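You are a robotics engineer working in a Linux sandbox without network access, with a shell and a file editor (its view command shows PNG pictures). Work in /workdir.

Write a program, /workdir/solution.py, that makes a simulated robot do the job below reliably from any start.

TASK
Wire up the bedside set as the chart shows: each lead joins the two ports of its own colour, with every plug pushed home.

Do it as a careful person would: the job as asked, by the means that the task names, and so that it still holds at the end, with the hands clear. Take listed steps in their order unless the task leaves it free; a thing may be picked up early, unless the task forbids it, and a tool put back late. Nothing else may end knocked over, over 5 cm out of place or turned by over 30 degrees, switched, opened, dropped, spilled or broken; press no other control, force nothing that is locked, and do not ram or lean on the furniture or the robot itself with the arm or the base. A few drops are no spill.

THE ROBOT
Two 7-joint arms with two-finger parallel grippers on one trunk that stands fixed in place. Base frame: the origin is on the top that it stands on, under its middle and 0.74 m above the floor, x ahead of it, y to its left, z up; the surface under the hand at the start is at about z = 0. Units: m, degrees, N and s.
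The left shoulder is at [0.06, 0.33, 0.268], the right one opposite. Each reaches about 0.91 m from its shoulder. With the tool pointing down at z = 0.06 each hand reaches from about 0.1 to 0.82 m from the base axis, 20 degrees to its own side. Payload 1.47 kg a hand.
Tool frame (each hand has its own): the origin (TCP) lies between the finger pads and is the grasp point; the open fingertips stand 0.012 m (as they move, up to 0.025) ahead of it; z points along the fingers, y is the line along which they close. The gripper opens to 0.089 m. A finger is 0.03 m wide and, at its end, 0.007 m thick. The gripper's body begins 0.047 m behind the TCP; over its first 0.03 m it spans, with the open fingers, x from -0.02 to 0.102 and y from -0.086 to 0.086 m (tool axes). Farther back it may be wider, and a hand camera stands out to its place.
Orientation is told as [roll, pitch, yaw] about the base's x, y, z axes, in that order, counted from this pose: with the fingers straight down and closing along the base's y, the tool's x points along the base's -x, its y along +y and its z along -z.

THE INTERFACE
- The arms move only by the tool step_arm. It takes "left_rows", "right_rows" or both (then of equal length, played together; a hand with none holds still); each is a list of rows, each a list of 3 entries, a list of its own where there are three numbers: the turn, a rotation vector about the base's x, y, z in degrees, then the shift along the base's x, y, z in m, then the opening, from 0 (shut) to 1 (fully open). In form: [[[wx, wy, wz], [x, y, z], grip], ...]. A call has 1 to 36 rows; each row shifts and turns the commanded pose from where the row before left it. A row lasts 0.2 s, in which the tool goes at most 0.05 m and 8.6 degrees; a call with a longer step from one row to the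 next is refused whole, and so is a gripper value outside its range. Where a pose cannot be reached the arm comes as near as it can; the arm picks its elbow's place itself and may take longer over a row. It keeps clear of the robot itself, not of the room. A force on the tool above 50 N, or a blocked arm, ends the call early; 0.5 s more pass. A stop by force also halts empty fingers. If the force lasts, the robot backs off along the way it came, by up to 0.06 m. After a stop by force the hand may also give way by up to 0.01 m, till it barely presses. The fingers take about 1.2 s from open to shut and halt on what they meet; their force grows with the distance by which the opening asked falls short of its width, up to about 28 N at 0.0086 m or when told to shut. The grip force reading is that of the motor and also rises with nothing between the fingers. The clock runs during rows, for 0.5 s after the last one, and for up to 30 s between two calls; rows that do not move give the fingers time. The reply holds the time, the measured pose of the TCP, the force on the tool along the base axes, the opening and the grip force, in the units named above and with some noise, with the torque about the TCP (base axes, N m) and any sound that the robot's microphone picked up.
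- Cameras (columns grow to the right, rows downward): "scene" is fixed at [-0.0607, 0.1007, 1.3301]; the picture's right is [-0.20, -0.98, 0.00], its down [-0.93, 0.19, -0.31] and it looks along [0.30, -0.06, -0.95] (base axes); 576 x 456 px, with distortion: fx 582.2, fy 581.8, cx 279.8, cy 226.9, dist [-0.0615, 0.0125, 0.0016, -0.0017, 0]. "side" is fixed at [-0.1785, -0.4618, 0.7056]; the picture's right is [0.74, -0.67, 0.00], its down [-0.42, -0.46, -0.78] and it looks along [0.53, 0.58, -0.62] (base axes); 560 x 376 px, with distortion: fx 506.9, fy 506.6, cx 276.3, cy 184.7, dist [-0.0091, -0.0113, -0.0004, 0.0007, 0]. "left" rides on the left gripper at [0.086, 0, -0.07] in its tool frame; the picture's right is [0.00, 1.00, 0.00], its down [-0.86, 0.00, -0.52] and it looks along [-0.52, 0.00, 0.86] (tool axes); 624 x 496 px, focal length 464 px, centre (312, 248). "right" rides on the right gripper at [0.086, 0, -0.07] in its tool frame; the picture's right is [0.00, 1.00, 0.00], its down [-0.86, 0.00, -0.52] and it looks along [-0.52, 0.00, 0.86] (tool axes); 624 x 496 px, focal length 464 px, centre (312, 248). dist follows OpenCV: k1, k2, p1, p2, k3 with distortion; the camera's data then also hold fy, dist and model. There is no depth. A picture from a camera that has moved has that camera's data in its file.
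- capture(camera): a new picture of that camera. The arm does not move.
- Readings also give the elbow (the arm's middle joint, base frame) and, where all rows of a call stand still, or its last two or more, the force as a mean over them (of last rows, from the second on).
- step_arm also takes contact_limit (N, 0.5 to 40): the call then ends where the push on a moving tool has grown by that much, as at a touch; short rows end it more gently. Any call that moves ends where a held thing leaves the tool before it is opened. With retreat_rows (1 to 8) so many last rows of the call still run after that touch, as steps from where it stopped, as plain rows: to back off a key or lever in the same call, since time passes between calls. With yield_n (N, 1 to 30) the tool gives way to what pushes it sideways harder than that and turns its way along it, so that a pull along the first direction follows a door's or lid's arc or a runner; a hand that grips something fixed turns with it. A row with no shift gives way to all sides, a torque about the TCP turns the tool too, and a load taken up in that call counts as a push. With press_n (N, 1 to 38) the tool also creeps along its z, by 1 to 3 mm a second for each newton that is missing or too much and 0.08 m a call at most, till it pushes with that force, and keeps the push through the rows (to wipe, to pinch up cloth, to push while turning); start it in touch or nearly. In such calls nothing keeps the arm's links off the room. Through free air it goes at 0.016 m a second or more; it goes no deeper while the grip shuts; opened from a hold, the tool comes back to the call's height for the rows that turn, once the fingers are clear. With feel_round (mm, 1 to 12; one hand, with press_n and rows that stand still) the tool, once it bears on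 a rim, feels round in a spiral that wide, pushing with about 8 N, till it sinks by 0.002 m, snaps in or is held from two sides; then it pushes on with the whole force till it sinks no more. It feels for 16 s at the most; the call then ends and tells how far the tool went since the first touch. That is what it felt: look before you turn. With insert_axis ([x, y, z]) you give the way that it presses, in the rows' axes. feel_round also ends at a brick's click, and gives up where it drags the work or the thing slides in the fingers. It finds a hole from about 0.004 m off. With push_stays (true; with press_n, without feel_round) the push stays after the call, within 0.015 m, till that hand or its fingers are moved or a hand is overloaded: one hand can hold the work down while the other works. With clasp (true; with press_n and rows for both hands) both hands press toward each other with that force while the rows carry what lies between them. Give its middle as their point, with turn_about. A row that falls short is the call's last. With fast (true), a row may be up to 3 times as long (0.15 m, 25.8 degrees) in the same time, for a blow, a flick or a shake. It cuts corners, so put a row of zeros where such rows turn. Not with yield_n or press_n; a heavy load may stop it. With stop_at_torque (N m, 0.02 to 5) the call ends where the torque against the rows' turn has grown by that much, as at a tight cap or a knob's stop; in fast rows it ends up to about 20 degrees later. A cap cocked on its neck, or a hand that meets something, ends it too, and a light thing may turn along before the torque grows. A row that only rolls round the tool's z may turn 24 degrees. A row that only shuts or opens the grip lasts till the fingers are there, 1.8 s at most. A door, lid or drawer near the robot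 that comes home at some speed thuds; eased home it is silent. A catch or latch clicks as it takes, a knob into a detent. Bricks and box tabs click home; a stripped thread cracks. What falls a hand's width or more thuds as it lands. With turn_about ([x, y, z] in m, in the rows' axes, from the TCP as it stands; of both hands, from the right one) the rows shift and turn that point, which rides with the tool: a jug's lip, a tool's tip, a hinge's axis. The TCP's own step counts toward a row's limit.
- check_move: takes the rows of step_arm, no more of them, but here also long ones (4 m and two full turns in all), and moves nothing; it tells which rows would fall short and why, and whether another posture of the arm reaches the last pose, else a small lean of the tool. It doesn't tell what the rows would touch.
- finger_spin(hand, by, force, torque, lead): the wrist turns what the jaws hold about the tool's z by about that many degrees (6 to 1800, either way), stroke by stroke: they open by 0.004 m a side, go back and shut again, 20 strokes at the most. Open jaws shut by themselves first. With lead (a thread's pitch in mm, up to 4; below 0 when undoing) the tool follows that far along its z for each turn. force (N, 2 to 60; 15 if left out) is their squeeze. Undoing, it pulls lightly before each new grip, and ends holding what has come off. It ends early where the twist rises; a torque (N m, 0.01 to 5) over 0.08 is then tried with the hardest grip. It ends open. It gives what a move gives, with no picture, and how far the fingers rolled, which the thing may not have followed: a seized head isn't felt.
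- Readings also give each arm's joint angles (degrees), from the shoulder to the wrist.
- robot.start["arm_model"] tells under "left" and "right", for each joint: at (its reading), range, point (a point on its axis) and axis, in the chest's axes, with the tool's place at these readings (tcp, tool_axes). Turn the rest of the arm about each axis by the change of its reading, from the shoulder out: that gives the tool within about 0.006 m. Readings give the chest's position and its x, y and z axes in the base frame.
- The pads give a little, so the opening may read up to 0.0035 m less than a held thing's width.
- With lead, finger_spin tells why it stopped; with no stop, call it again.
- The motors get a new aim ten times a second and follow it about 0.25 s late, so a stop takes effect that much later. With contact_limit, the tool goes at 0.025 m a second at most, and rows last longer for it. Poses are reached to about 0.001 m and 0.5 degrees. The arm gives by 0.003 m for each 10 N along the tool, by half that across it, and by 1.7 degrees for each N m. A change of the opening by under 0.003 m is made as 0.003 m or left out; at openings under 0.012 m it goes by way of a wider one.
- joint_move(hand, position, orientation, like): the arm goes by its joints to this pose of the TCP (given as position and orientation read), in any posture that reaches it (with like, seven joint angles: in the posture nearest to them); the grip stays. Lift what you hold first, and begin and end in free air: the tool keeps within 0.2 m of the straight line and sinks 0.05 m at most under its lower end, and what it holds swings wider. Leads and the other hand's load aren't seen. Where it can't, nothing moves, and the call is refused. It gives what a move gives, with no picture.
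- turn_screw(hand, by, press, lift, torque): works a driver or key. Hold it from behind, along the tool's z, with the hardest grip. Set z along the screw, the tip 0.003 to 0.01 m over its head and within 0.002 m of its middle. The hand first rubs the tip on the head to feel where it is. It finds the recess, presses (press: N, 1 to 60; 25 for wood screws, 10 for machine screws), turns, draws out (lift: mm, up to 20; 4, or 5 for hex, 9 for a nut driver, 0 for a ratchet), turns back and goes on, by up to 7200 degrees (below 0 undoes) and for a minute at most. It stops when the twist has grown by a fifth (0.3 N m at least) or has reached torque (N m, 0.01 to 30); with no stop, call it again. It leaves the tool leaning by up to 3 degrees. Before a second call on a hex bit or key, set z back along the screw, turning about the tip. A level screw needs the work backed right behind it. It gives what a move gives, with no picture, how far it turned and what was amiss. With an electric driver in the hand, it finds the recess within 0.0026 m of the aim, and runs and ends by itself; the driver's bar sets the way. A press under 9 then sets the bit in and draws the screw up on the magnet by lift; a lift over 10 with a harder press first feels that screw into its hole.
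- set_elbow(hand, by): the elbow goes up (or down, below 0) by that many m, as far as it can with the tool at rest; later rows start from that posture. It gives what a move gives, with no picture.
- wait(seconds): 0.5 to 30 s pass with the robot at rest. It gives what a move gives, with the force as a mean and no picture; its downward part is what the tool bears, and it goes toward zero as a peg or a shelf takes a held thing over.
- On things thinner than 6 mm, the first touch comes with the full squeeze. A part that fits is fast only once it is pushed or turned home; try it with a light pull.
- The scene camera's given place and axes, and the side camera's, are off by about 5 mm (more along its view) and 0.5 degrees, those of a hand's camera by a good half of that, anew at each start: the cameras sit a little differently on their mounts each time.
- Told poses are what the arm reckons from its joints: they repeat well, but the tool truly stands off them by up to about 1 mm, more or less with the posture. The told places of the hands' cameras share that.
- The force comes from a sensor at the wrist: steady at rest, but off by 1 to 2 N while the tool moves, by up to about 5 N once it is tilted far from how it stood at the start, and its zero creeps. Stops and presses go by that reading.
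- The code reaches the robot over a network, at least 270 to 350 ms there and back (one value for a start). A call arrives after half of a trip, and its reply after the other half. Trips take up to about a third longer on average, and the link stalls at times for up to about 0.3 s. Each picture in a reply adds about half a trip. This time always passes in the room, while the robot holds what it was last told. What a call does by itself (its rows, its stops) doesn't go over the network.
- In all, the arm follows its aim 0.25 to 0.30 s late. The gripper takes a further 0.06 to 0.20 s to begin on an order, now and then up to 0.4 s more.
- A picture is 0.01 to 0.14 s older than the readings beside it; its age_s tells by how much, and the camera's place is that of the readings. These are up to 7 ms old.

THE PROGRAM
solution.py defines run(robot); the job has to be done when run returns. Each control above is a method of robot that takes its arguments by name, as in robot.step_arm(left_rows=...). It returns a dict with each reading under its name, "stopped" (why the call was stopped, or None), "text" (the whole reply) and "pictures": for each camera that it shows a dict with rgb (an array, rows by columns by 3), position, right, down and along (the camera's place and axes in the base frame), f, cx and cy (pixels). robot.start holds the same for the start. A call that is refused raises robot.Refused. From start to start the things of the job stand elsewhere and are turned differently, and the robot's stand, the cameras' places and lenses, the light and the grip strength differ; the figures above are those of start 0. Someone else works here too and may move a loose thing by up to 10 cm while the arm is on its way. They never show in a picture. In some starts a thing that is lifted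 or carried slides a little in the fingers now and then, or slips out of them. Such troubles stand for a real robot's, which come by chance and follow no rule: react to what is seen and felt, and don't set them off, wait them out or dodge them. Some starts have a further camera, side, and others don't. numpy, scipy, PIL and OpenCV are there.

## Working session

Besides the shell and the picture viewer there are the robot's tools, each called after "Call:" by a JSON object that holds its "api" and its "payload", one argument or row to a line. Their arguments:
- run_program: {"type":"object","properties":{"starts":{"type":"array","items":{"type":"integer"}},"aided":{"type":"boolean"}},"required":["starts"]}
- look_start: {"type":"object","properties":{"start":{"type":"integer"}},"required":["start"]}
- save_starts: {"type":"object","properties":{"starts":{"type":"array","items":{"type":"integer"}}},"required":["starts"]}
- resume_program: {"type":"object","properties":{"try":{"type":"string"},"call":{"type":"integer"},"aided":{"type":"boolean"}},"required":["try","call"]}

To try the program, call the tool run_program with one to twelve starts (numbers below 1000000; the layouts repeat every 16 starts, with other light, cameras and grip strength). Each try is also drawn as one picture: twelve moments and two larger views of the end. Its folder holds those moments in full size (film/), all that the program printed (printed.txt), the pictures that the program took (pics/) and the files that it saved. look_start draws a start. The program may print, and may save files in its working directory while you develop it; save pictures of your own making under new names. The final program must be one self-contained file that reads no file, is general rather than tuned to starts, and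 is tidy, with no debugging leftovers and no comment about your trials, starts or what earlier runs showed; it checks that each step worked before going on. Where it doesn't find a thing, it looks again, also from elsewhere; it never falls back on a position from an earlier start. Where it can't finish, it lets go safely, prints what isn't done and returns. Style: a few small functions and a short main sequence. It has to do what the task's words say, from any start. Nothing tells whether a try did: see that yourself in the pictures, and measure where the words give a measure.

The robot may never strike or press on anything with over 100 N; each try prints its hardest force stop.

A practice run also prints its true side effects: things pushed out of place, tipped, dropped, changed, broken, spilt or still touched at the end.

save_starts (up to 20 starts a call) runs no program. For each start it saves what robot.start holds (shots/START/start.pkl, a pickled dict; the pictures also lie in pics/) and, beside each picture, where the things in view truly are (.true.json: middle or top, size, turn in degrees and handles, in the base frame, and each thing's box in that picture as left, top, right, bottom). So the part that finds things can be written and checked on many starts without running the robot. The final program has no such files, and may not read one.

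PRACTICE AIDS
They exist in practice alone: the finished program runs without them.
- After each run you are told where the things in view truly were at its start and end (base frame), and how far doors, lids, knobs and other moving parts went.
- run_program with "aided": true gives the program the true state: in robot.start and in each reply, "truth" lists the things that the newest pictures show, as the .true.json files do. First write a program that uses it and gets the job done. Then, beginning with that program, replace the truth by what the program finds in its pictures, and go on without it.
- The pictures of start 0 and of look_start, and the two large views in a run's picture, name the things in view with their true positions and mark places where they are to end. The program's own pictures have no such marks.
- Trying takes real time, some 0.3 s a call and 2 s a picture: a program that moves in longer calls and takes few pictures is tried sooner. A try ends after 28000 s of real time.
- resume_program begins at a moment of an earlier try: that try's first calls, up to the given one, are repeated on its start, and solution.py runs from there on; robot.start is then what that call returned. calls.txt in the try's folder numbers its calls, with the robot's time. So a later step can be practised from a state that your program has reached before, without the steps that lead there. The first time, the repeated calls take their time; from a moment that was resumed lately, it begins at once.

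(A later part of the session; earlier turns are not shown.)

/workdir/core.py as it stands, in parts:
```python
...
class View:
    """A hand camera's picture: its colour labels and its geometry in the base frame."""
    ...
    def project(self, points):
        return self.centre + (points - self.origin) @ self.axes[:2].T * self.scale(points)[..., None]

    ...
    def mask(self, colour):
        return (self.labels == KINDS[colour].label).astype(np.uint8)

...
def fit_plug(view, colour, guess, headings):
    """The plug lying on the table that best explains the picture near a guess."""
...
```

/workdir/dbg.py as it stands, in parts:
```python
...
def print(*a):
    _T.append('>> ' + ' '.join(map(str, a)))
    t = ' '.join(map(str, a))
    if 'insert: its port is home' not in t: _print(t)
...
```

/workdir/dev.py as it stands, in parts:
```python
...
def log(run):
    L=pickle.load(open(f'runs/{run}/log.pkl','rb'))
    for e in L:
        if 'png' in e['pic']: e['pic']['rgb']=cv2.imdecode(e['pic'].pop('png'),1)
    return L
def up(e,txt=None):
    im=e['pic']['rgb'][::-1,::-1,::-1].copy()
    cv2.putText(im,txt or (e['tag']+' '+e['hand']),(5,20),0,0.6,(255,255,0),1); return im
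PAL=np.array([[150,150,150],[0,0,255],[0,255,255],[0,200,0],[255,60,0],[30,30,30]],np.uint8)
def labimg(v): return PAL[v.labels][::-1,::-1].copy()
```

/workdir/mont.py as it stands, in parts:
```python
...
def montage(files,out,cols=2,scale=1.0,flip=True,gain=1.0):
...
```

```bash
cd /workdir && cat dbg.py dev.py mont.py tr.py t_plan.py; ls; ls runs | tail -20
```

```text
# ---- development wrapper
import pickle as _pk, traceback as _tb, time as _time
_T = []; _LOG = []
def _f(a): return np.array2string(np.array(a, float), precision=4, suppress_small=True, separator=',').replace(' ', '')
class _Spy:
    def __init__(s, r): s._r = r; s.start = r.start; s.Refused = r.Refused; s.n = 0
    def __getattr__(s, name):
        def call(**k):
            import sys
            fr = sys._getframe(1); who = []
            while fr and len(who) < 4:
                if fr.f_code.co_name not in ('step', 'move', 'picture', '<listcomp>', 'wrap', '_travel', 'travel'): who.append(fr.f_code.co_name)
                fr = fr.f_back
            h = k.get('hand') or k.get('camera') or ('left' if 'left_rows' in k else 'right'); s.n += 1
            try: l = getattr(s._r, name)(**k)
            except s.Refused as e:
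                _T.append(f'{s.n} {name} {h} {who[:2]} REFUSED {e} {k.get("position")} {k.get("orientation")}'); raise
            if name == 'capture':
                pic = dict(l['pictures'][h]); pic['png'] = cv2.imencode('.png', pic.pop('rgb'))[1]
                _LOG.append(dict(tag=f'{s.n} ' + [w for w in who if w != 'look'][0], hand=h, pic=pic, truth=l.get('truth')))
            elif name == 'check_move':
                if 'every row is in reach' not in l['text']: _T.append(f'{s.n} check {h} ' + l['text'][:200].replace('\n', ' '))
            else:
                extra = [x[:200] for x in l['text'].split('\n') if not x.startswith(('left', 'right', 'chest', 't:', 'hardest', 'stops so'))]
                _T.append(f"{s.n} t={l['t']:.0f} {h[0]} {name[:5]} {'<'.join(who[:2])} {_f(l[h+'_position'])} {_f(l[h+'_orientation'])} F{_f(l[h+'_ft_force'])} w{l[h+'_grip_width']} elb{l[h+'_elbow'][1]:.3f} j7={l[h+'_joint angles'][6]:.0f} {('dq%.0f' % np.abs(np.subtract(k['like'], l[h+'_joint angles'])).max()) if 'like' in k else ''} {extra or ''}")
            return l
        return call
def _d(x):
    if isinstance(x, Plug): return f'Plug({x.colour} {_f(x.centre[:2])} h{x.heading:.0f} m{x.match:.2f} c{len(x.cord)} ->{x.port.place[1] if x.port else 0:.2f})'
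    if isinstance(x, Grasp): return f'Grasp({x.hand.name} {x.style} {_f(x.point[:2])} h{x.along:.0f} sk{x.skew} le{x.lean} cost{x.cost:.1f} end{_f(x.end.position[:2]) if x.end else 0} h{heading_of(-x.end.axes[:,0]) if x.end else 0:.0f})'
    if isinstance(x, Port): return f'Port({x.colour} {_f(x.place)} {x.heading:.1f})'
    if isinstance(x, (list, tuple)): return '[' + ' '.join(_d(y) for y in x) + ']'
    if isinstance(x, (np.ndarray, float)): return _f(x)
    return str(x)
def _watch(name):
    f = globals()[name]
    def wrap(*a, **k):
        r = f(*a, **k)
        if name != 'lying_plugs' or r: _T.append(f'## {name} {_d(r)}')
        return r
    globals()[name] = wrap
for _n in ('find_ports', 'lying_plugs', 'next_pick', 'aim_again', 'take', 'bring_to_port', 'inspect'): _watch(_n)
_sa = seen_ahead
def seen_ahead(*a):
    import sys
    r = _sa(*a)
    if sys._getframe(1).f_code.co_name == 'bring_to_port': _T.append(f'## inhand {a[1]} {_d(r)}')
    return r
_tr = Hand.travel
def _travel(s, pose, then=()):
    r = _tr(s, pose, then)
    if not r: _T.append(f'## NOTRAVEL {s.name} {_f(pose.position)}')
    return r
Hand.travel = _travel
_cal = Hand.calibrate
def _calibrate(s, p): _cal(s, p); _T.append(f'## shift {s.name} {_f(s.camera_shift)}')
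Hand.calibrate = _calibrate
_print = print
def print(*a):
    _T.append('>> ' + ' '.join(map(str, a)))
    t = ' '.join(map(str, a))
    if 'insert: its port is home' not in t: _print(t)
_run = run
def run(robot):
    try: _run(_Spy(robot))
    except Exception: _print(_tb.format_exc()[-900:])
    finally:
        open('trace.txt', 'w').write('\n'.join(_T) + '\n'); _pk.dump(_LOG, open('log.pkl', 'wb'))
import numpy as np, cv2, json, glob, os
def load(f):
    f=f[:-4] if f.endswith('.png') else f
    c=json.load(open(f+'.json'))
    c={k:(np.array(v) if isinstance(v,list) else v) for k,v in c.items()}
    c['rgb']=cv2.imread(f+'.png')[:,:,::-1].copy()
    return c
def ray(c,u,v):
    d=c['along']+c['right']*(u-c['cx'])/c['f']+c['down']*(v-c['cy'])/c['f']
    return d/np.linalg.norm(d)
def onplane(c,u,v,ax,val):
    d=ray(c,u,v); return c['position']+d*(val-c['position'][ax])/d[ax]
def proj(c,P):
    q=np.asarray(P)-c['position']; z=q@c['along']
    return np.stack([c['cx']+c['f']*(q@c['right'])/z, c['cy']+c['f']*(q@c['down'])/z],-1)
def tri(rays):
    A=np.zeros((3,3)); b=np.zeros(3)
    for o,d in rays:
        M=np.eye(3)-np.outer(d,d); A+=M; b+=M@o
    p=np.linalg.solve(A,b)
    return p,[round(1000*float(np.linalg.norm(np.cross(p-o,d))),2) for o,d in rays]
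import pickle
def log(run):
    L=pickle.load(open(f'runs/{run}/log.pkl','rb'))
    for e in L:
        if 'png' in e['pic']: e['pic']['rgb']=cv2.imdecode(e['pic'].pop('png'),1)
    return L
def up(e,txt=None):
    im=e['pic']['rgb'][::-1,::-1,::-1].copy()
    cv2.putText(im,txt or (e['tag']+' '+e['hand']),(5,20),0,0.6,(255,255,0),1); return im
PAL=np.array([[150,150,150],[0,0,255],[0,255,255],[0,200,0],[255,60,0],[30,30,30]],np.uint8)
def labimg(v): return PAL[v.labels][::-1,::-1].copy()
import sys, cv2, numpy as np, os
def montage(files,out,cols=2,scale=1.0,flip=True,gain=1.0):
    ims=[]
    for f in files:
        im=cv2.imread(f) if isinstance(f,str) else f
        if isinstance(f,str) and flip and ('left' in f or 'right' in f): im=im[::-1,::-1].copy()
        im=np.clip(im*gain,0,255).astype(np.uint8)
        im=cv2.resize(im,(int(624*scale),int(496*scale)),interpolation=cv2.INTER_CUBIC if scale>1 else cv2.INTER_AREA)
        if isinstance(f,str): cv2.putText(im,os.path.basename(f)[:-4],(5,20),0,0.6,(255,255,0),1)
        ims.append(im)
    while len(ims)%cols: ims.append(np.zeros_like(ims[0]))
    cv2.imwrite(out,np.vstack([np.hstack(ims[i:i+cols]) for i in range(0,len(ims),cols)]))
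if __name__=='__main__':
    montage(sys.argv[4:],sys.argv[1],int(sys.argv[2]),float(sys.argv[3]))
import sys,re
for l in sys.stdin:
    l=l.rstrip().replace("; the commanded pose now lies on the row's line, as far along as the tool got",'').replace('; the commanded pose is now the measured one','').replace('the force on the tool changed by as much as was asked','TOUCH').replace('stopped in row','row')
    l=re.sub(r' +',' ',l); l=re.sub(r'\((left|right) hand\)','',l)
    print(l[:int(sys.argv[1]) if len(sys.argv)>1 else 230])
import pickle,time,sys,types
from dev import *
import core; from core import *
class R:
    def __init__(s,n): s.start=pickle.load(open(f'shots/{n}/start.pkl','rb'))
def _f(a): return np.array2string(np.array(a, float), precision=3, suppress_small=True, separator=',').replace(' ', '')
for run in sys.argv[1:]:
    n=int(run.split('start')[1])%16; rb=R(n); hands=[Hand(rb,'left'),Hand(rb,'right')]
    L=log(run); views=[]
    for h in hands:
        pics=[e['pic'] for e in L if e['hand']==h.name and ('find_ports' in e['tag'] or 'survey' in e['tag'])]
        views+=[View(p) for p in pics]
    ports=[Port(c,p,0.) for c in KINDS for p in port_places(views,c)]
    for a,b in zip(ports[::2],ports[1::2]): a.mate,b.mate=b,a
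    for hand in hands: hand.arm.outer_limit=max(hand.arm.outer_limit,max(hand.arm.side*p.place[1] for p in ports)+0.2)
    V=[View(e['pic']) for e in L if 'look_over' in e['tag']][:2]
    for v in V:
        for p in ports: v.hide_patch(p)
    plugs=[plug for port in ports[::2] for plug in lying_plugs(V,[port,port.mate])]
    print(run,len(ports),[hand_for(hands,p).arm.reaches([tool_pose(level(p.place-0.035*p.inward,HOVER),0,18)]) for p in ports].count(True))
    for plug in plugs:
        t=time.time(); pts=clutter(V,ports,plug); o=grasps(hands,plug,pts); g=best_grasp(o,plug,pts)
        print('  ',plug.colour,_f(plug.centre[:2]),round(plug.heading),len(o),g and (g.hand.name,g.style,g.skew,g.lean,round(g.cost,1),_f(g.end.position[:2]),round(heading_of(-g.end.axes[:,0])),_f(g.hand.arm.best_posture(g.route(g.end)).round())),covered_plugs(plug,plugs),'%.1fs'%(time.time()-t))
    p,g=next_pick(hands,V,plugs,ports); print('  ->',p.colour,_f(p.centre[:2]),g.style)
armtest.py
base.py
base2.py
cal.py
core.py
core_v1.py
dbg.py
dev.py
exp_lib.py
k2.py
kin.py
mont.py
pics
pr.py
runs
see.py
shots
sol_v1.py
solution.py
start0
t1.py
t2.py
t3.py
t_fit.py
t_plan.py
t_ports.py
tr.py
v
012_start33
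012_start34
012_start39
012_start42
012_start43
012_start47
013_start47
014_start47
015_start47
016_start47
017_start47
018_start47
019_start47
020_start34
021_start49
021_start50
021_start55
021_start58
021_start59
021_start63
```

```bash
cd /workdir && grep -n -E '^(##|>>)' runs/021_start59/trace.txt | python3 tr.py 200 | grep -v inspect | head -80; ls runs/021_start59
```

```text
6:## shift left [-0.0023,0.0014,-0.0008]
12:## shift right [-0.0024,0.0003,-0.]
13:## find_ports [Port(red [0.4291,0.0402,0.0358] -0.2) Port(red [0.427,-0.1799,0.0355] -0.2) Port(yellow [0.4288,0.1405,0.0361] -0.2) Port(yellow [0.4288,0.2608,0.0365] -0.2) Port(green [0.4282,-0.00
16:## lying_plugs [Plug(red [0.4028,-0.122] h24 m0.73 c28 ->-0.18) Plug(red [0.3746,0.1113] h7 m0.70 c28 ->0.04)]
17:## lying_plugs [Plug(yellow [0.3236,0.1808] h-2 m0.76 c16 ->0.14) Plug(yellow [0.3465,0.304] h-16 m0.73 c28 ->0.26)]
18:## lying_plugs [Plug(green [0.3374,-0.0206] h-28 m0.74 c14 ->-0.01) Plug(green [0.3004,-0.1357] h-7 m0.64 c28 ->-0.12)]
19:## lying_plugs [Plug(blue [0.3005,0.0713] h-3 m0.82 c28 ->0.09) Plug(blue [0.2958,0.4029] h-12 m0.74 c28 ->0.40)]
20:## next_pick [Plug(blue [0.2958,0.4029] h-12 m0.74 c28 ->0.40) Grasp(left carry [0.289,0.4043] h-12 sk0 le0 cost1.2 end[0.3414,0.3963] h-0)]
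23:## aim_again Grasp(left carry [0.2886,0.4033] h-13 sk0 le0 cost1.2 end[0.3414,0.3963] h-0)
31:## take True
39:>> blue plug, left hand, carry: its port is empty
42:## lying_plugs [Plug(red [0.4034,-0.1229] h22 m0.73 c28 ->-0.18) Plug(red [0.375,0.1121] h9 m0.71 c28 ->0.04)]
43:## lying_plugs [Plug(yellow [0.3244,0.1809] h-2 m0.78 c16 ->0.14) Plug(yellow [0.3457,0.3042] h-16 m0.74 c28 ->0.26)]
44:## lying_plugs [Plug(green [0.3374,-0.0204] h-27 m0.74 c14 ->-0.01) Plug(green [0.3012,-0.1355] h-7 m0.65 c28 ->-0.12)]
45:## lying_plugs [Plug(blue [0.2999,0.0713] h-5 m0.81 c28 ->0.09) Plug(blue [0.3478,0.3975] h-3 m0.74 c28 ->0.40)]
46:## next_pick [Plug(blue [0.3478,0.3975] h-3 m0.74 c28 ->0.40) Grasp(left insert [0.3409,0.3979] h-3 sk0 le-8 cost-0.1 end[0.4046,0.3962] h-0)]
49:## aim_again Grasp(left insert [0.341,0.3968] h-4 sk0 le-8 cost-0.1 end[0.4046,0.3962] h-0)
57:## take True
61:## inhand blue -0.0004
63:## bring_to_port True
72:>> blue plug, left hand, insert: its port is home
75:## lying_plugs [Plug(red [0.4025,-0.123] h24 m0.74 c28 ->-0.18) Plug(red [0.3746,0.1114] h9 m0.68 c28 ->0.04)]
76:## lying_plugs [Plug(yellow [0.3237,0.181] h-1 m0.77 c16 ->0.14) Plug(yellow [0.3465,0.3032] h-16 m0.73 c28 ->0.26)]
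77:## lying_plugs [Plug(green [0.338,-0.0218] h-28 m0.73 c13 ->-0.01) Plug(green [0.3008,-0.1356] h-7 m0.65 c28 ->-0.12)]
78:## lying_plugs [Plug(blue [0.2999,0.0705] h-3 m0.81 c28 ->0.09)]
79:## next_pick [Plug(yellow [0.3465,0.3032] h-16 m0.73 c28 ->0.26) Grasp(left insert [0.3398,0.3051] h-16 sk0 le-8 cost0.0 end[0.405,0.2609] h-0)]
82:## aim_again Grasp(left insert [0.3389,0.3047] h-17 sk8 le-8 cost0.3 end[0.405,0.2609] h-0)
90:## take True
94:## inhand yellow 0.0015
96:## bring_to_port True
105:>> yellow plug, left hand, insert: its port is home
108:## lying_plugs [Plug(red [0.403,-0.1224] h23 m0.73 c28 ->-0.18) Plug(red [0.3754,0.1121] h8 m0.71 c28 ->0.04)]
109:## lying_plugs [Plug(yellow [0.3456,0.1493] h-1 m0.76 c28 ->0.14)]
110:## lying_plugs [Plug(green [0.338,-0.0205] h-28 m0.74 c14 ->-0.01) Plug(green [0.3009,-0.1356] h-7 m0.65 c28 ->-0.12)]
111:## lying_plugs [Plug(blue [0.3002,0.0704] h-4 m0.82 c28 ->0.09)]
112:## next_pick [Plug(green [0.338,-0.0205] h-28 m0.74 c14 ->-0.01) Grasp(right insert [0.3318,-0.0173] h-28 sk0 le-8 cost0.2 end[0.4042,-0.0098] h-0)]
115:## aim_again Grasp(right insert [0.3281,-0.0174] h-23 sk0 le-8 cost0.2 end[0.4042,-0.0098] h-0)
123:## take True
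127:## inhand green 0.0021
129:## bring_to_port True
138:>> green plug, right hand, insert: its port is home
141:## lying_plugs [Plug(red [0.4023,-0.1227] h23 m0.73 c28 ->-0.18) Plug(red [0.3753,0.1122] h9 m0.68 c28 ->0.04)]
142:## lying_plugs [Plug(yellow [0.3418,0.1494] h-1 m0.78 c21 ->0.14)]
143:## lying_plugs [Plug(green [0.3015,-0.138] h-23 m0.63 c28 ->-0.12)]
144:## lying_plugs [Plug(blue [0.3002,0.0702] h-4 m0.82 c28 ->0.09)]
145:## next_pick [Plug(red [0.3753,0.1122] h9 m0.68 c28 ->0.04) Grasp(left insert [0.3684,0.1111] h9 sk0 le-8 cost0.1 end[0.4051,0.0402] h-0)]
148:## aim_again Grasp(left insert [0.3671,0.1102] h8 sk0 le-8 cost0.1 end[0.4051,0.0402] h-0)
156:## take True
160:## inhand red 0.
162:## bring_to_port True
174:>> red plug, left hand, insert: its port is home
177:## lying_plugs [Plug(red [0.4033,-0.1223] h24 m0.72 c28 ->-0.18)]
178:## lying_plugs [Plug(yellow [0.3452,0.1494] h-1 m0.73 c28 ->0.14)]
179:## lying_plugs [Plug(green [0.3021,-0.138] h-24 m0.63 c28 ->-0.12)]
180:## lying_plugs [Plug(blue [0.3099,0.0396] h-26 m0.83 c28 ->0.09)]
181:## next_pick [Plug(yellow [0.3452,0.1494] h-1 m0.73 c28 ->0.14) Grasp(left insert [0.3382,0.1496] h-1 sk0 le-8 cost0.1 end[0.405,0.1406] h-0)]
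184:## aim_again Grasp(left insert [0.338,0.1491] h0 sk0 le-8 cost0.1 end[0.405,0.1406] h-0)
192:## take True
196:## inhand yellow -0.0006
198:## bring_to_port True
207:>> yellow plug, left hand, insert: its port is home
210:## lying_plugs [Plug(red [0.4027,-0.1228] h23 m0.72 c28 ->-0.18)]
211:## lying_plugs [Plug(green [0.3019,-0.1379] h-23 m0.63 c28 ->-0.12)]
212:## lying_plugs [Plug(blue [0.3098,0.0403] h-24 m0.82 c28 ->0.09)]
213:## next_pick [Plug(blue [0.3098,0.0403] h-24 m0.82 c28 ->0.09) Grasp(left drag [0.2547,0.0641] h-29 sk0 le0 cost3.0 end[0.229,0.1001] h-5)]
216:## aim_again Grasp(left drag [0.2533,0.0626] h-28 sk0 le0 cost3.0 end[0.2287,0.1006] h-4)
224:## take True
232:>> blue plug, left hand, drag: its port is empty
235:## lying_plugs [Plug(red [0.3894,-0.1105] h0 m0.63 c28 ->-0.18)]
236:## lying_plugs [Plug(green [0.3019,-0.1384] h-25 m0.63 c28 ->-0.12)]
237:## lying_plugs [Plug(blue [0.2829,0.0688] h-20 m0.79 c28 ->0.09)]
238:## next_pick [Plug(red [0.3894,-0.1105] h0 m0.63 c28 ->-0.18) Grasp(right insert [0.3824,-0.1105] h0 sk0 le-8 cost0.1 end[0.4031,-0.1798] h-0)]
241:## aim_again Grasp(right insert [0.3846,-0.1099] h-1 sk0 le-8 cost0.1 end[0.4031,-0.1798] h-0)
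249:## take True
253:## inhand red 0.0019
255:## bring_to_port True
264:>> red plug, right hand, insert: its port is home
267:## lying_plugs [Plug(green [0.3078,-0.1526] h-28 m0.62 c28 ->-0.12)]
268:## lying_plugs [Plug(blue [0.2827,0.0152] h-41 m0.81 c28 ->0.09)]
269:## next_pick [Plug(blue [0.2827,0.0152] h-41 m0.81 c28 ->0.09) Grasp(left drag [0.245,0.0453] h-40 sk0 le0 cost3.8 end[0.2309,0.0993] h-0)]
calls.txt
film
film.png
log.pkl
pics
printed.txt
solution.py
trace.txt
```

```bash
cd /workdir && cat > t1.py <<'E'
from dev import *; from mont import montage
L=[e for e in log('021_start59') if 'look_over' in e['tag']]
print(len(L))
montage([up(e) for e in L[-8:-4]],'v/a.png',2,1.0)
E
python3 t1.py
```

```text
90
```

View /workdir/v/a.png

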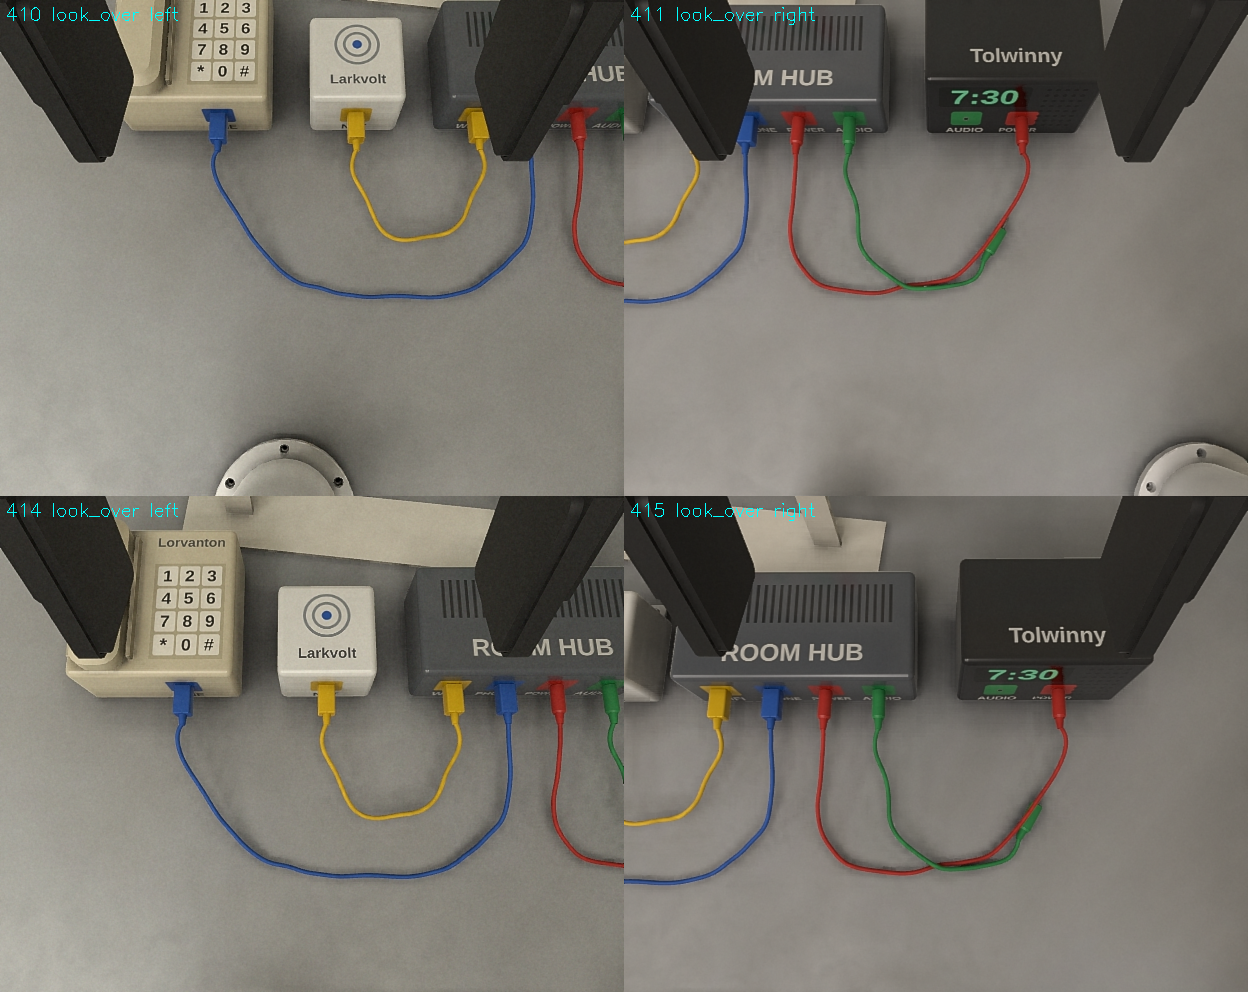

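```bash
cd /workdir && grep -n -E '^(##|>>)' runs/021_start59/trace.txt | python3 tr.py 200 | grep -v inspect | sed -n 80,112p; grep -c 'lying_plugs' runs/021_start59/trace.txt; tail -12 runs/021_start59/trace.txt | python3 tr.py 200
```

```text
269:## next_pick [Plug(blue [0.2827,0.0152] h-41 m0.81 c28 ->0.09) Grasp(left drag [0.245,0.0453] h-40 sk0 le0 cost3.8 end[0.2309,0.0993] h-0)]
272:## aim_again Grasp(left drag [0.244,0.0425] h-38 sk0 le0 cost3.8 end[0.231,0.0902] h2)
280:## take True
288:>> blue plug, left hand, drag: its port is empty
291:## lying_plugs [Plug(blue [0.2813,0.0926] h4 m0.80 c28 ->0.09)]
292:## next_pick [Plug(blue [0.2813,0.0926] h4 m0.80 c28 ->0.09) Grasp(left insert [0.2743,0.0921] h4 sk0 le-8 cost0.2 end[0.4052,0.0904] h-0)]
295:## aim_again Grasp(left insert [0.2726,0.0918] h4 sk0 le-8 cost0.2 end[0.4052,0.0904] h-0)
303:## take True
307:## inhand blue -0.0009
309:## bring_to_port True
318:>> blue plug, left hand, insert: its port is home
321:## next_pick [None None]
324:## next_pick [None None]
327:## next_pick [None None]
330:## next_pick [None None]
333:## next_pick [None None]
336:## next_pick [None None]
339:## next_pick [None None]
342:## next_pick [None None]
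345:## next_pick [None None]
348:## next_pick [None None]
351:## next_pick [None None]
354:## next_pick [None None]
357:## next_pick [None None]
360:## next_pick [None None]
363:## next_pick [None None]
366:## next_pick [None None]
369:## next_pick [None None]
372:## next_pick [None None]
375:## next_pick [None None]
378:## next_pick [None None]
381:## next_pick [None None]
384:## next_pick [None None]
33
412 t=744 l joint look_over<wire_up [0.3377,0.2787,0.3603] [-0.2,18.1,-0.2] F[0.6,0.1,0.4] w0.0888 elb0.405 j7=-160 dq1
413 t=746 r joint look_over<wire_up [0.3384,-0.0618,0.3603] [0.2,18.2,-0.2] F[0.5,0.5,-0.3] w0.0888 elb-0.319 j7=-142 dq1
## next_pick [None None]
416 t=749 l joint look_over<wire_up [0.2877,0.2292,0.3602] [0.1,18.,0.] F[0.6,-0.3,0.1] w0.0888 elb0.374 j7=-159 dq0
417 t=750 r joint look_over<wire_up [0.2877,-0.0111,0.3603] [-0.1,18.1,-0.1] F[0.3,0.4,-0.5] w0.0888 elb-0.317 j7=-133 dq8
## next_pick [None None]
420 t=754 l joint look_over<wire_up [0.3779,0.3186,0.3605] [0.1,18.1,-0.1] F[0.4,-0.4,0.2] w0.0888 elb0.422 j7=-162 dq1
421 t=756 r joint look_over<wire_up [0.377,-0.1009,0.3602] [-0.1,18.1,-0.2] F[0.4,0.4,0.] w0.0888 elb-0.315 j7=-149 dq4
## next_pick [None None]
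424 t=759 l joint park<run [0.399,0.2904,0.5799] [-0.1,0.1,29.9] F[0.2,0.1,0.4] w0.0888 elb0.326 j7=-143 dq0
425 t=762 r joint park<run [0.3999,-0.2891,0.5801] [0.2,-0.1,-30.] F[-0.1,0.3,-0.2] w0.0888 elb-0.328 j7=-143 dq6
>> Not done: green port at y = -0.12 is empty
```

```bash
cd /workdir && cat > t1.py <<'E'
from dev import *; from mont import montage
from core import *
L=[e for e in log('021_start59') if 'look_over' in e['tag']]
ims=[]
for e in L[-8:]:
    if e['hand']=='right':
        v=View(e['pic']); c=v.project(np.array([0.312,-0.154,0.006])).astype(int)
        for im in (e['pic']['rgb'][:,:,::-1], PAL[v.labels]):
            ims.append(im[max(c[1]-50,0):c[1]+50,c[0]-62:c[0]+62][::-1,::-1].copy())
        thick = cv2.GaussianBlur(v.mask('green').astype(np.float32), (0, 0), 0.004 * v.focal / v.origin[2])
        print(thick[c[1]-10:c[1]+10,c[0]-10:c[0]+10].max())
        p=fit_plug(v,'green',np.array([0.312,-0.154,0.006]),range(0,360,30)); print(p.centre,p.heading,p.match,len(p.cord))
montage(ims,'v/a.png',4,0.6)
E
python3 t1.py
```

```text
0.6494559
[ 0.29900031 -0.14453222  0.00625   ] 139.84787653938093 0.30286730344314206 2
0.6105089
[ 0.29851727 -0.14421576  0.00625   ] 139.04459212108208 0.22733065861710144 2
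0.5876174
[ 0.29797981 -0.14384557  0.00625   ] 139.89326625635175 0.20046041873897377 2
0.62155145
[ 0.29898369 -0.14394046  0.00625   ] 140.43563269662434 0.24516021332908383 1
```

View /workdir/v/a.png

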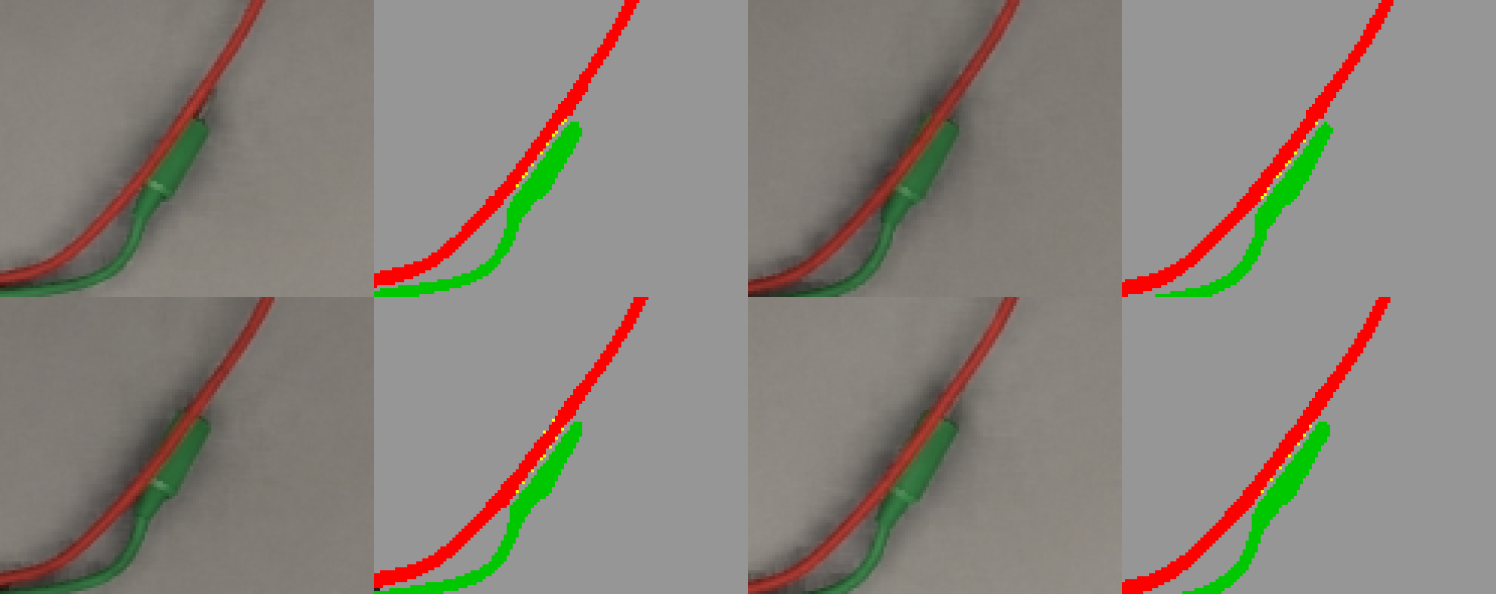

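```bash
cd /workdir && grep -n -E '^(## (next_pick|aim_again|take|NOTRAVEL)|>>)' runs/021_start63/trace.txt | python3 tr.py 170 | grep -v 'take True' | awk 'NR<=75'
```

```text
20:## next_pick [Plug(red [0.4186,-0.378] h17 m0.67 c28 ->-0.28) Grasp(right carry [0.4033,-0.3827] h17 sk-8 le-8 cost2.1 end[0.329,-0.2801] h0)]
23:## aim_again Grasp(right carry [0.4029,-0.3831] h17 sk-8 le-8 cost2.1 end[0.329,-0.2801] h0)
39:>> red plug, right hand, carry: its port is empty
46:## next_pick [Plug(red [0.4047,-0.1435] h3 m0.67 c28 ->-0.06) Grasp(right insert [0.3977,-0.1439] h3 sk0 le-8 cost0.1 end[0.4034,-0.0602] h0)]
49:## aim_again Grasp(right insert [0.398,-0.1433] h3 sk0 le-8 cost0.1 end[0.4034,-0.0602] h0)
72:>> red plug, right hand, insert: its port is home
79:## next_pick [Plug(yellow [0.3662,0.1821] h-19 m0.77 c28 ->0.16) Grasp(left insert [0.3596,0.1843] h-19 sk0 le-8 cost0.1 end[0.4038,0.1596] h0)]
82:## aim_again Grasp(left insert [0.36,0.1849] h-19 sk0 le-8 cost0.1 end[0.4038,0.1596] h0)
105:>> yellow plug, left hand, insert: its port is home
112:## next_pick [Plug(red [0.3456,-0.279] h31 m0.71 c28 ->-0.28) Grasp(right insert [0.3396,-0.2825] h31 sk0 le-8 cost0.0 end[0.404,-0.2801] h0)]
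115:## aim_again Grasp(right insert [0.3396,-0.2825] h30 sk0 le-8 cost0.0 end[0.404,-0.2801] h0)
138:>> red plug, right hand, insert: its port is home
144:## next_pick [Plug(blue [0.339,0.2783] h-30 m0.73 c28 ->0.29) Grasp(left insert [0.3329,0.2819] h-30 sk0 le-8 cost0.0 end[0.4039,0.2947] h0)]
147:## aim_again Grasp(left insert [0.332,0.282] h-32 sk0 le-8 cost0.0 end[0.4039,0.2947] h0)
170:>> blue plug, left hand, insert: its port is home
176:## next_pick [Plug(green [0.3494,-0.204] h20 m0.62 c28 ->-0.23) Grasp(right insert [0.3428,-0.2063] h20 sk0 le-8 cost0.1 end[0.4039,-0.2251] h0)]
179:## aim_again Grasp(right insert [0.3431,-0.2062] h19 sk0 le-8 cost0.1 end[0.4039,-0.2251] h0)
202:>> green plug, right hand, insert: its port is home
208:## next_pick [Plug(yellow [0.3452,0.0572] h12 m0.76 c28 ->0.04) Grasp(left insert [0.3383,0.0557] h12 sk0 le-8 cost0.2 end[0.4024,0.0398] h0)]
211:## aim_again Grasp(left insert [0.3398,0.0569] h12 sk0 le-8 cost0.2 end[0.4024,0.0398] h0)
234:>> yellow plug, left hand, insert: its port is home
239:## next_pick [Plug(blue [0.2426,-0.0279] h-17 m0.82 c14 ->-0.01) Grasp(right insert [0.2359,-0.0259] h-17 sk0 le-8 cost0.5 end[0.403,-0.0102] h0)]
242:## aim_again Grasp(right insert [0.2388,-0.0257] h-17 sk0 le-8 cost0.5 end[0.403,-0.0102] h0)
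265:>> blue plug, right hand, insert: its port is home
268:## next_pick [None None]
271:## next_pick [None None]
275:## next_pick [Plug(green [0.3111,-0.0806] h27 m0.73 c3 ->-0.11) Grasp(right insert [0.3049,-0.0838] h27 sk0 le-8 cost6.3 end[0.4029,-0.11] h0)]
278:## aim_again Grasp(right insert [0.3055,-0.0827] h26 sk0 le-8 cost6.1 end[0.4029,-0.11] h0)
284:## take False
289:>> green plug, right hand, no hold: its port is empty
292:## next_pick [None None]
296:## next_pick [Plug(green [0.3077,-0.0796] h29 m0.62 c5 ->-0.11) Grasp(left insert [0.3015,-0.083] h29 sk0 le-8 cost7.2 end[0.4029,-0.11] h0)]
299:## aim_again Grasp(left insert [0.3047,-0.0825] h28 sk0 le-8 cost6.3 end[0.4029,-0.11] h0)
305:## take False
310:>> green plug, left hand, no hold: its port is empty
314:## next_pick [Plug(green [0.3087,-0.0794] h29 m0.65 c15 ->-0.11) Grasp(right insert [0.3026,-0.0828] h29 sk0 le-8 cost7.4 end[0.4029,-0.11] h0)]
317:## aim_again Grasp(right insert [0.3059,-0.0826] h29 sk0 le-8 cost6.9 end[0.4029,-0.11] h0)
323:## take False
328:>> green plug, right hand, no hold: its port is empty
332:## next_pick [Plug(green [0.3107,-0.0804] h31 m0.73 c3 ->-0.11) Grasp(right carry [0.3047,-0.084] h31 sk0 le0 cost7.5 end[0.3398,-0.11] h0)]
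335:## aim_again Grasp(right drag [0.2744,-0.1806] h127 sk0 le0 cost4.5 end[0.2835,-0.2191] h97)
341:## take False
346:>> green plug, right hand, no hold: its port is empty
350:## next_pick [Plug(green [0.3108,-0.0797] h30 m0.67 c3 ->-0.11) Grasp(right carry [0.3048,-0.0833] h30 sk0 le0 cost7.2 end[0.3398,-0.11] h0)]
353:## aim_again Grasp(right drag [0.2748,-0.1804] h126 sk0 le0 cost5.5 end[0.2833,-0.2187] h96)
359:## take False
364:>> green plug, right hand, no hold: its port is empty
368:## next_pick [Plug(green [0.3109,-0.0797] h30 m0.68 c3 ->-0.11) Grasp(right carry [0.3048,-0.0831] h30 sk0 le0 cost7.4 end[0.3398,-0.11] h0)]
371:## aim_again Grasp(right drag [0.2745,-0.181] h127 sk0 le0 cost6.5 end[0.2834,-0.2201] h97)
377:## take False
382:>> green plug, right hand, no hold: its port is empty
386:## next_pick [Plug(green [0.3085,-0.0795] h31 m0.66 c16 ->-0.11) Grasp(right carry [0.3025,-0.0831] h31 sk0 le0 cost7.6 end[0.3398,-0.11] h0)]
389:## aim_again Grasp(right carry [0.306,-0.0825] h30 sk0 le0 cost7.0 end[0.3398,-0.11] h0)
395:## take False
400:>> green plug, right hand, no hold: its port is empty
404:## next_pick [Plug(green [0.3113,-0.0797] h31 m0.72 c3 ->-0.11) Grasp(left insert [0.3053,-0.0834] h31 sk0 le-8 cost7.1 end[0.4029,-0.11] h0)]
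407:## aim_again Grasp(left insert [0.3051,-0.0815] h31 sk0 le-8 cost6.8 end[0.4029,-0.11] h0)
413:## take False
418:>> green plug, left hand, no hold: its port is empty
422:## next_pick [Plug(green [0.3107,-0.0796] h31 m0.65 c3 ->-0.11) Grasp(left carry [0.3047,-0.0831] h31 sk0 le0 cost7.0 end[0.3398,-0.11] h0)]
425:## aim_again Grasp(left drag [0.2795,-0.1869] h128 sk0 le0 cost5.4 end[0.275,-0.2174] h98)
431:## take False
436:>> green plug, left hand, no hold: its port is empty
440:## next_pick [Plug(green [0.3113,-0.0801] h31 m0.67 c3 ->-0.11) Grasp(left carry [0.3053,-0.0838] h31 sk0 le0 cost7.1 end[0.3398,-0.11] h0)]
443:## aim_again Grasp(left drag [0.2784,-0.186] h128 sk0 le0 cost6.4 end[0.2652,-0.2166] h98)
449:## take False
454:>> green plug, left hand, no hold: its port is empty
458:## next_pick [Plug(green [0.308,-0.0804] h30 m0.66 c3 ->-0.11) Grasp(left carry [0.3019,-0.0839] h30 sk0 le0 cost7.5 end[0.3398,-0.11] h0)]
461:## aim_again Grasp(left carry [0.3051,-0.0829] h30 sk0 le0 cost7.0 end[0.3398,-0.11] h0)
467:## take False
472:>> green plug, left hand, no hold: its port is empty
476:## next_pick [Plug(green [0.3108,-0.0796] h32 m0.72 c4 ->-0.11) Grasp(right insert [0.3048,-0.0833] h32 sk0 le-8 cost7.5 end[0.4029,-0.11] h0)]
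479:## aim_again Grasp(right insert [0.3062,-0.0821] h31 sk0 le-8 cost7.2 end[0.4029,-0.11] h0)
485:## take False
490:>> green plug, right hand, no hold: its port is empty
```

```bash
cd /workdir && cat > t1.py <<'E'
from dev import *; from mont import montage
L=[e for e in log('021_start63') if 'look_over' in e['tag'] and e['hand']=='right']
print(len(L),[e['tag'].split()[0] for e in L])
idx=[0,3,5,7,8,9,10,14,20,24,26,27]
montage([up(L[i]) for i in idx if i<len(L)],'v/a.png',4,0.72)
E
python3 t1.py
```

```text
28 ['22', '44', '72', '100', '128', '156', '184', '212', '240', '244', '248', '265', '269', '286', '303', '320', '337', '354', '371', '388', '405', '422', '439', '456', '473', '490', '507', '524']
```

View /workdir/v/a.png

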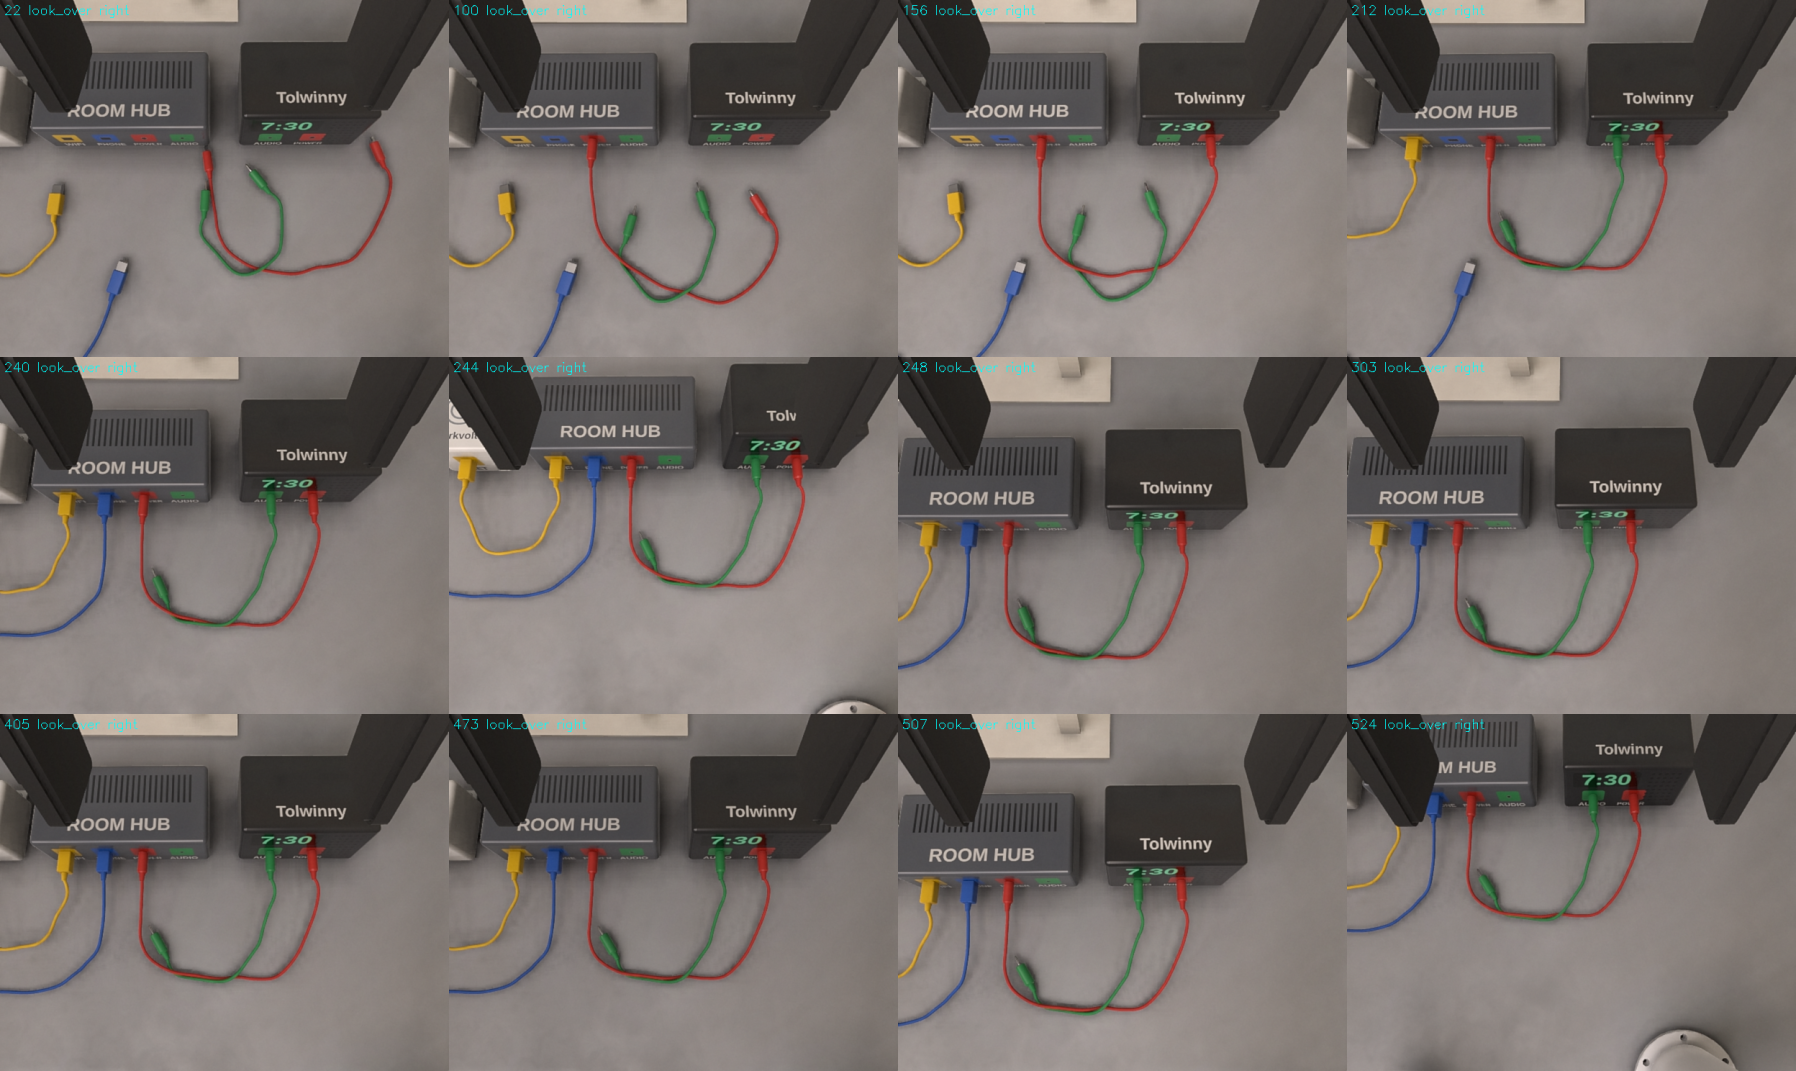

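```bash
cd /workdir && sed -n '276,289p;333,346p' runs/021_start63/trace.txt | python3 tr.py 190; grep -n -E '^(## (next_pick|aim_again|take|NOTRAVEL)|>>)' runs/021_start63/trace.txt | python3 tr.py 170 | tail -8
cat > t1.py <<'E'
from dev import *; from mont import montage
from core import *
L=[e for e in log('021_start63') if 'aim_again' in e['tag']]
e=L[9]; v=View(e['pic']); 
montage([up(e),labimg(v)],'v/a.png',2,1.3)
E
python3 t1.py
```

```text
249 t=478 l joint park<work_on [0.3998,0.2899,0.5798] [0.,0.2,30.1] F[0.1,0.,-0.2] w0.0888 elb0.327 j7=-143 dq5
250 t=480 r joint aim_again<work_on [0.2997,-0.0855,0.1597] [-0.3,-7.9,27.1] F[0.2,-0.6,-0.1] w0.0883 elb-0.383 j7=-158 dq1
## aim_again Grasp(right insert [0.3055,-0.0827] h26 sk0 le-8 cost6.1 end[0.4029,-0.11] h0)
252 t=483 r step_ grip<take [0.2994,-0.0865,0.1597] [-0.2,-7.9,27.1] F[0.4,-0.4,0.2] w0.0216 elb-0.384 j7=-158
253 t=484 r joint take<work_on [0.3026,-0.0839,0.1599] [-0.3,-7.9,26.1] F[0.1,-0.5,0.1] w0.0216 elb-0.380 j7=-157 dq0
255 t=486 r step_ take<work_on [0.3024,-0.0836,0.0818] [-0.3,-7.9,26.1] F[0.2,-0.6,0.1] w0.0216 elb-0.334 j7=-155
256 t=489 r step_ take<work_on [0.303,-0.0842,0.035] [-0.2,-7.9,26.1] F[0.5,-0.4,0.2] w0.022 elb-0.298 j7=-150
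257 t=490 r step_ take<work_on [0.3031,-0.0839,0.0308] [-0.2,-7.8,26.1] F[-0.1,-0.8,2.2] w0.0216 elb-0.295 j7=-150 ["row 5 : TOUCH"]
## take False
258 t=492 r step_ grip<withdraw [0.3031,-0.0839,0.0308] [-0.2,-7.9,26.1] F[0.,-0.9,2.] w0.0216 elb-0.295 j7=-150
259 t=494 r step_ withdraw<work_on [0.2997,-0.0856,0.0709] [-0.2,-7.9,26.1] F[0.3,-0.6,-0.1] w0.0216 elb-0.328 j7=-154
260 t=498 r step_ withdraw<work_on [0.2917,-0.09,0.1601] [-0.2,-7.9,26.1] F[0.1,-0.6,-0.1] w0.0216 elb-0.391 j7=-156
261 t=500 r step_ grip<withdraw [0.2918,-0.0899,0.1599] [-0.2,-7.9,26.1] F[0.1,-0.7,-0.2] w0.0883 elb-0.391 j7=-156
>> green plug, right hand, no hold: its port is empty
304 t=574 l joint park<work_on [0.4004,0.2902,0.5798] [0.1,0.,30.1] F[-0.1,0.1,0.2] w0.0888 elb0.327 j7=-143 dq4
305 t=576 r joint aim_again<work_on [0.3021,-0.0849,0.1597] [0.,0.2,30.9] F[0.3,-0.5,0.1] w0.0888 elb-0.374 j7=-162 dq1
## aim_again Grasp(right drag [0.2744,-0.1806] h127 sk0 le0 cost4.5 end[0.2835,-0.2191] h97)
307 t=578 r step_ grip<take [0.3023,-0.085,0.1598] [0.1,0.2,30.9] F[0.4,-0.6,0.1] w0.0148 elb-0.375 j7=-162
308 t=584 r joint take<work_on [0.2744,-0.1808,0.1602] [-0.1,-0.2,127.3] F[0.3,-0.2,0.1] w0.0148 elb-0.407 j7=86 dq2
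310 t=586 r step_ take<work_on [0.274,-0.1809,0.0804] [0.,-0.2,127.3] F[-0.1,-0.5,-0.1] w0.0148 elb-0.373 j7=86
311 t=589 r step_ take<work_on [0.2742,-0.1807,0.0335] [-0.1,-0.2,127.3] F[0.,-0.3,0.] w0.0148 elb-0.338 j7=86
312 t=591 r step_ take<work_on [0.2744,-0.1806,0.0294] [-0.1,-0.2,127.3] F[0.3,-0.2,0.7] w0.0148 elb-0.335 j7=86 ["row 4 : TOUCH"]
## take False
313 t=592 r step_ grip<withdraw [0.2744,-0.1806,0.0294] [-0.1,-0.2,127.3] F[0.4,0.,0.7] w0.0148 elb-0.335 j7=86
314 t=594 r step_ withdraw<work_on [0.276,-0.1834,0.0689] [-0.2,-0.2,127.3] F[0.,-0.5,-0.1] w0.0148 elb-0.364 j7=85
315 t=599 r step_ withdraw<work_on [0.2823,-0.1912,0.1598] [-0.2,-0.2,127.3] F[0.2,-0.2,-0.1] w0.0148 elb-0.399 j7=83
316 t=601 r step_ grip<withdraw [0.2823,-0.1911,0.1596] [-0.1,-0.2,126.9] F[0.4,-0.4,-0.3] w0.0883 elb-0.399 j7=83
>> green plug, right hand, no hold: its port is empty
551:## aim_again Grasp(left carry [0.3045,-0.0824] h32 sk0 le0 cost7.7 end[0.3398,-0.11] h0)
557:## take False
562:>> green plug, left hand, no hold: its port is empty
566:## next_pick [Plug(green [0.3066,-0.0799] h32 m0.64 c3 ->-0.11) Grasp(right insert [0.3006,-0.0836] h32 sk0 le-8 cost8.5 end[0.4029,-0.11] h0)]
569:## aim_again Grasp(right insert [0.3061,-0.0825] h32 sk0 le-8 cost7.7 end[0.4029,-0.11] h0)
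577:## take True
592:>> green plug, right hand, insert: its port is home
611:>> All eight plugs are home.
```

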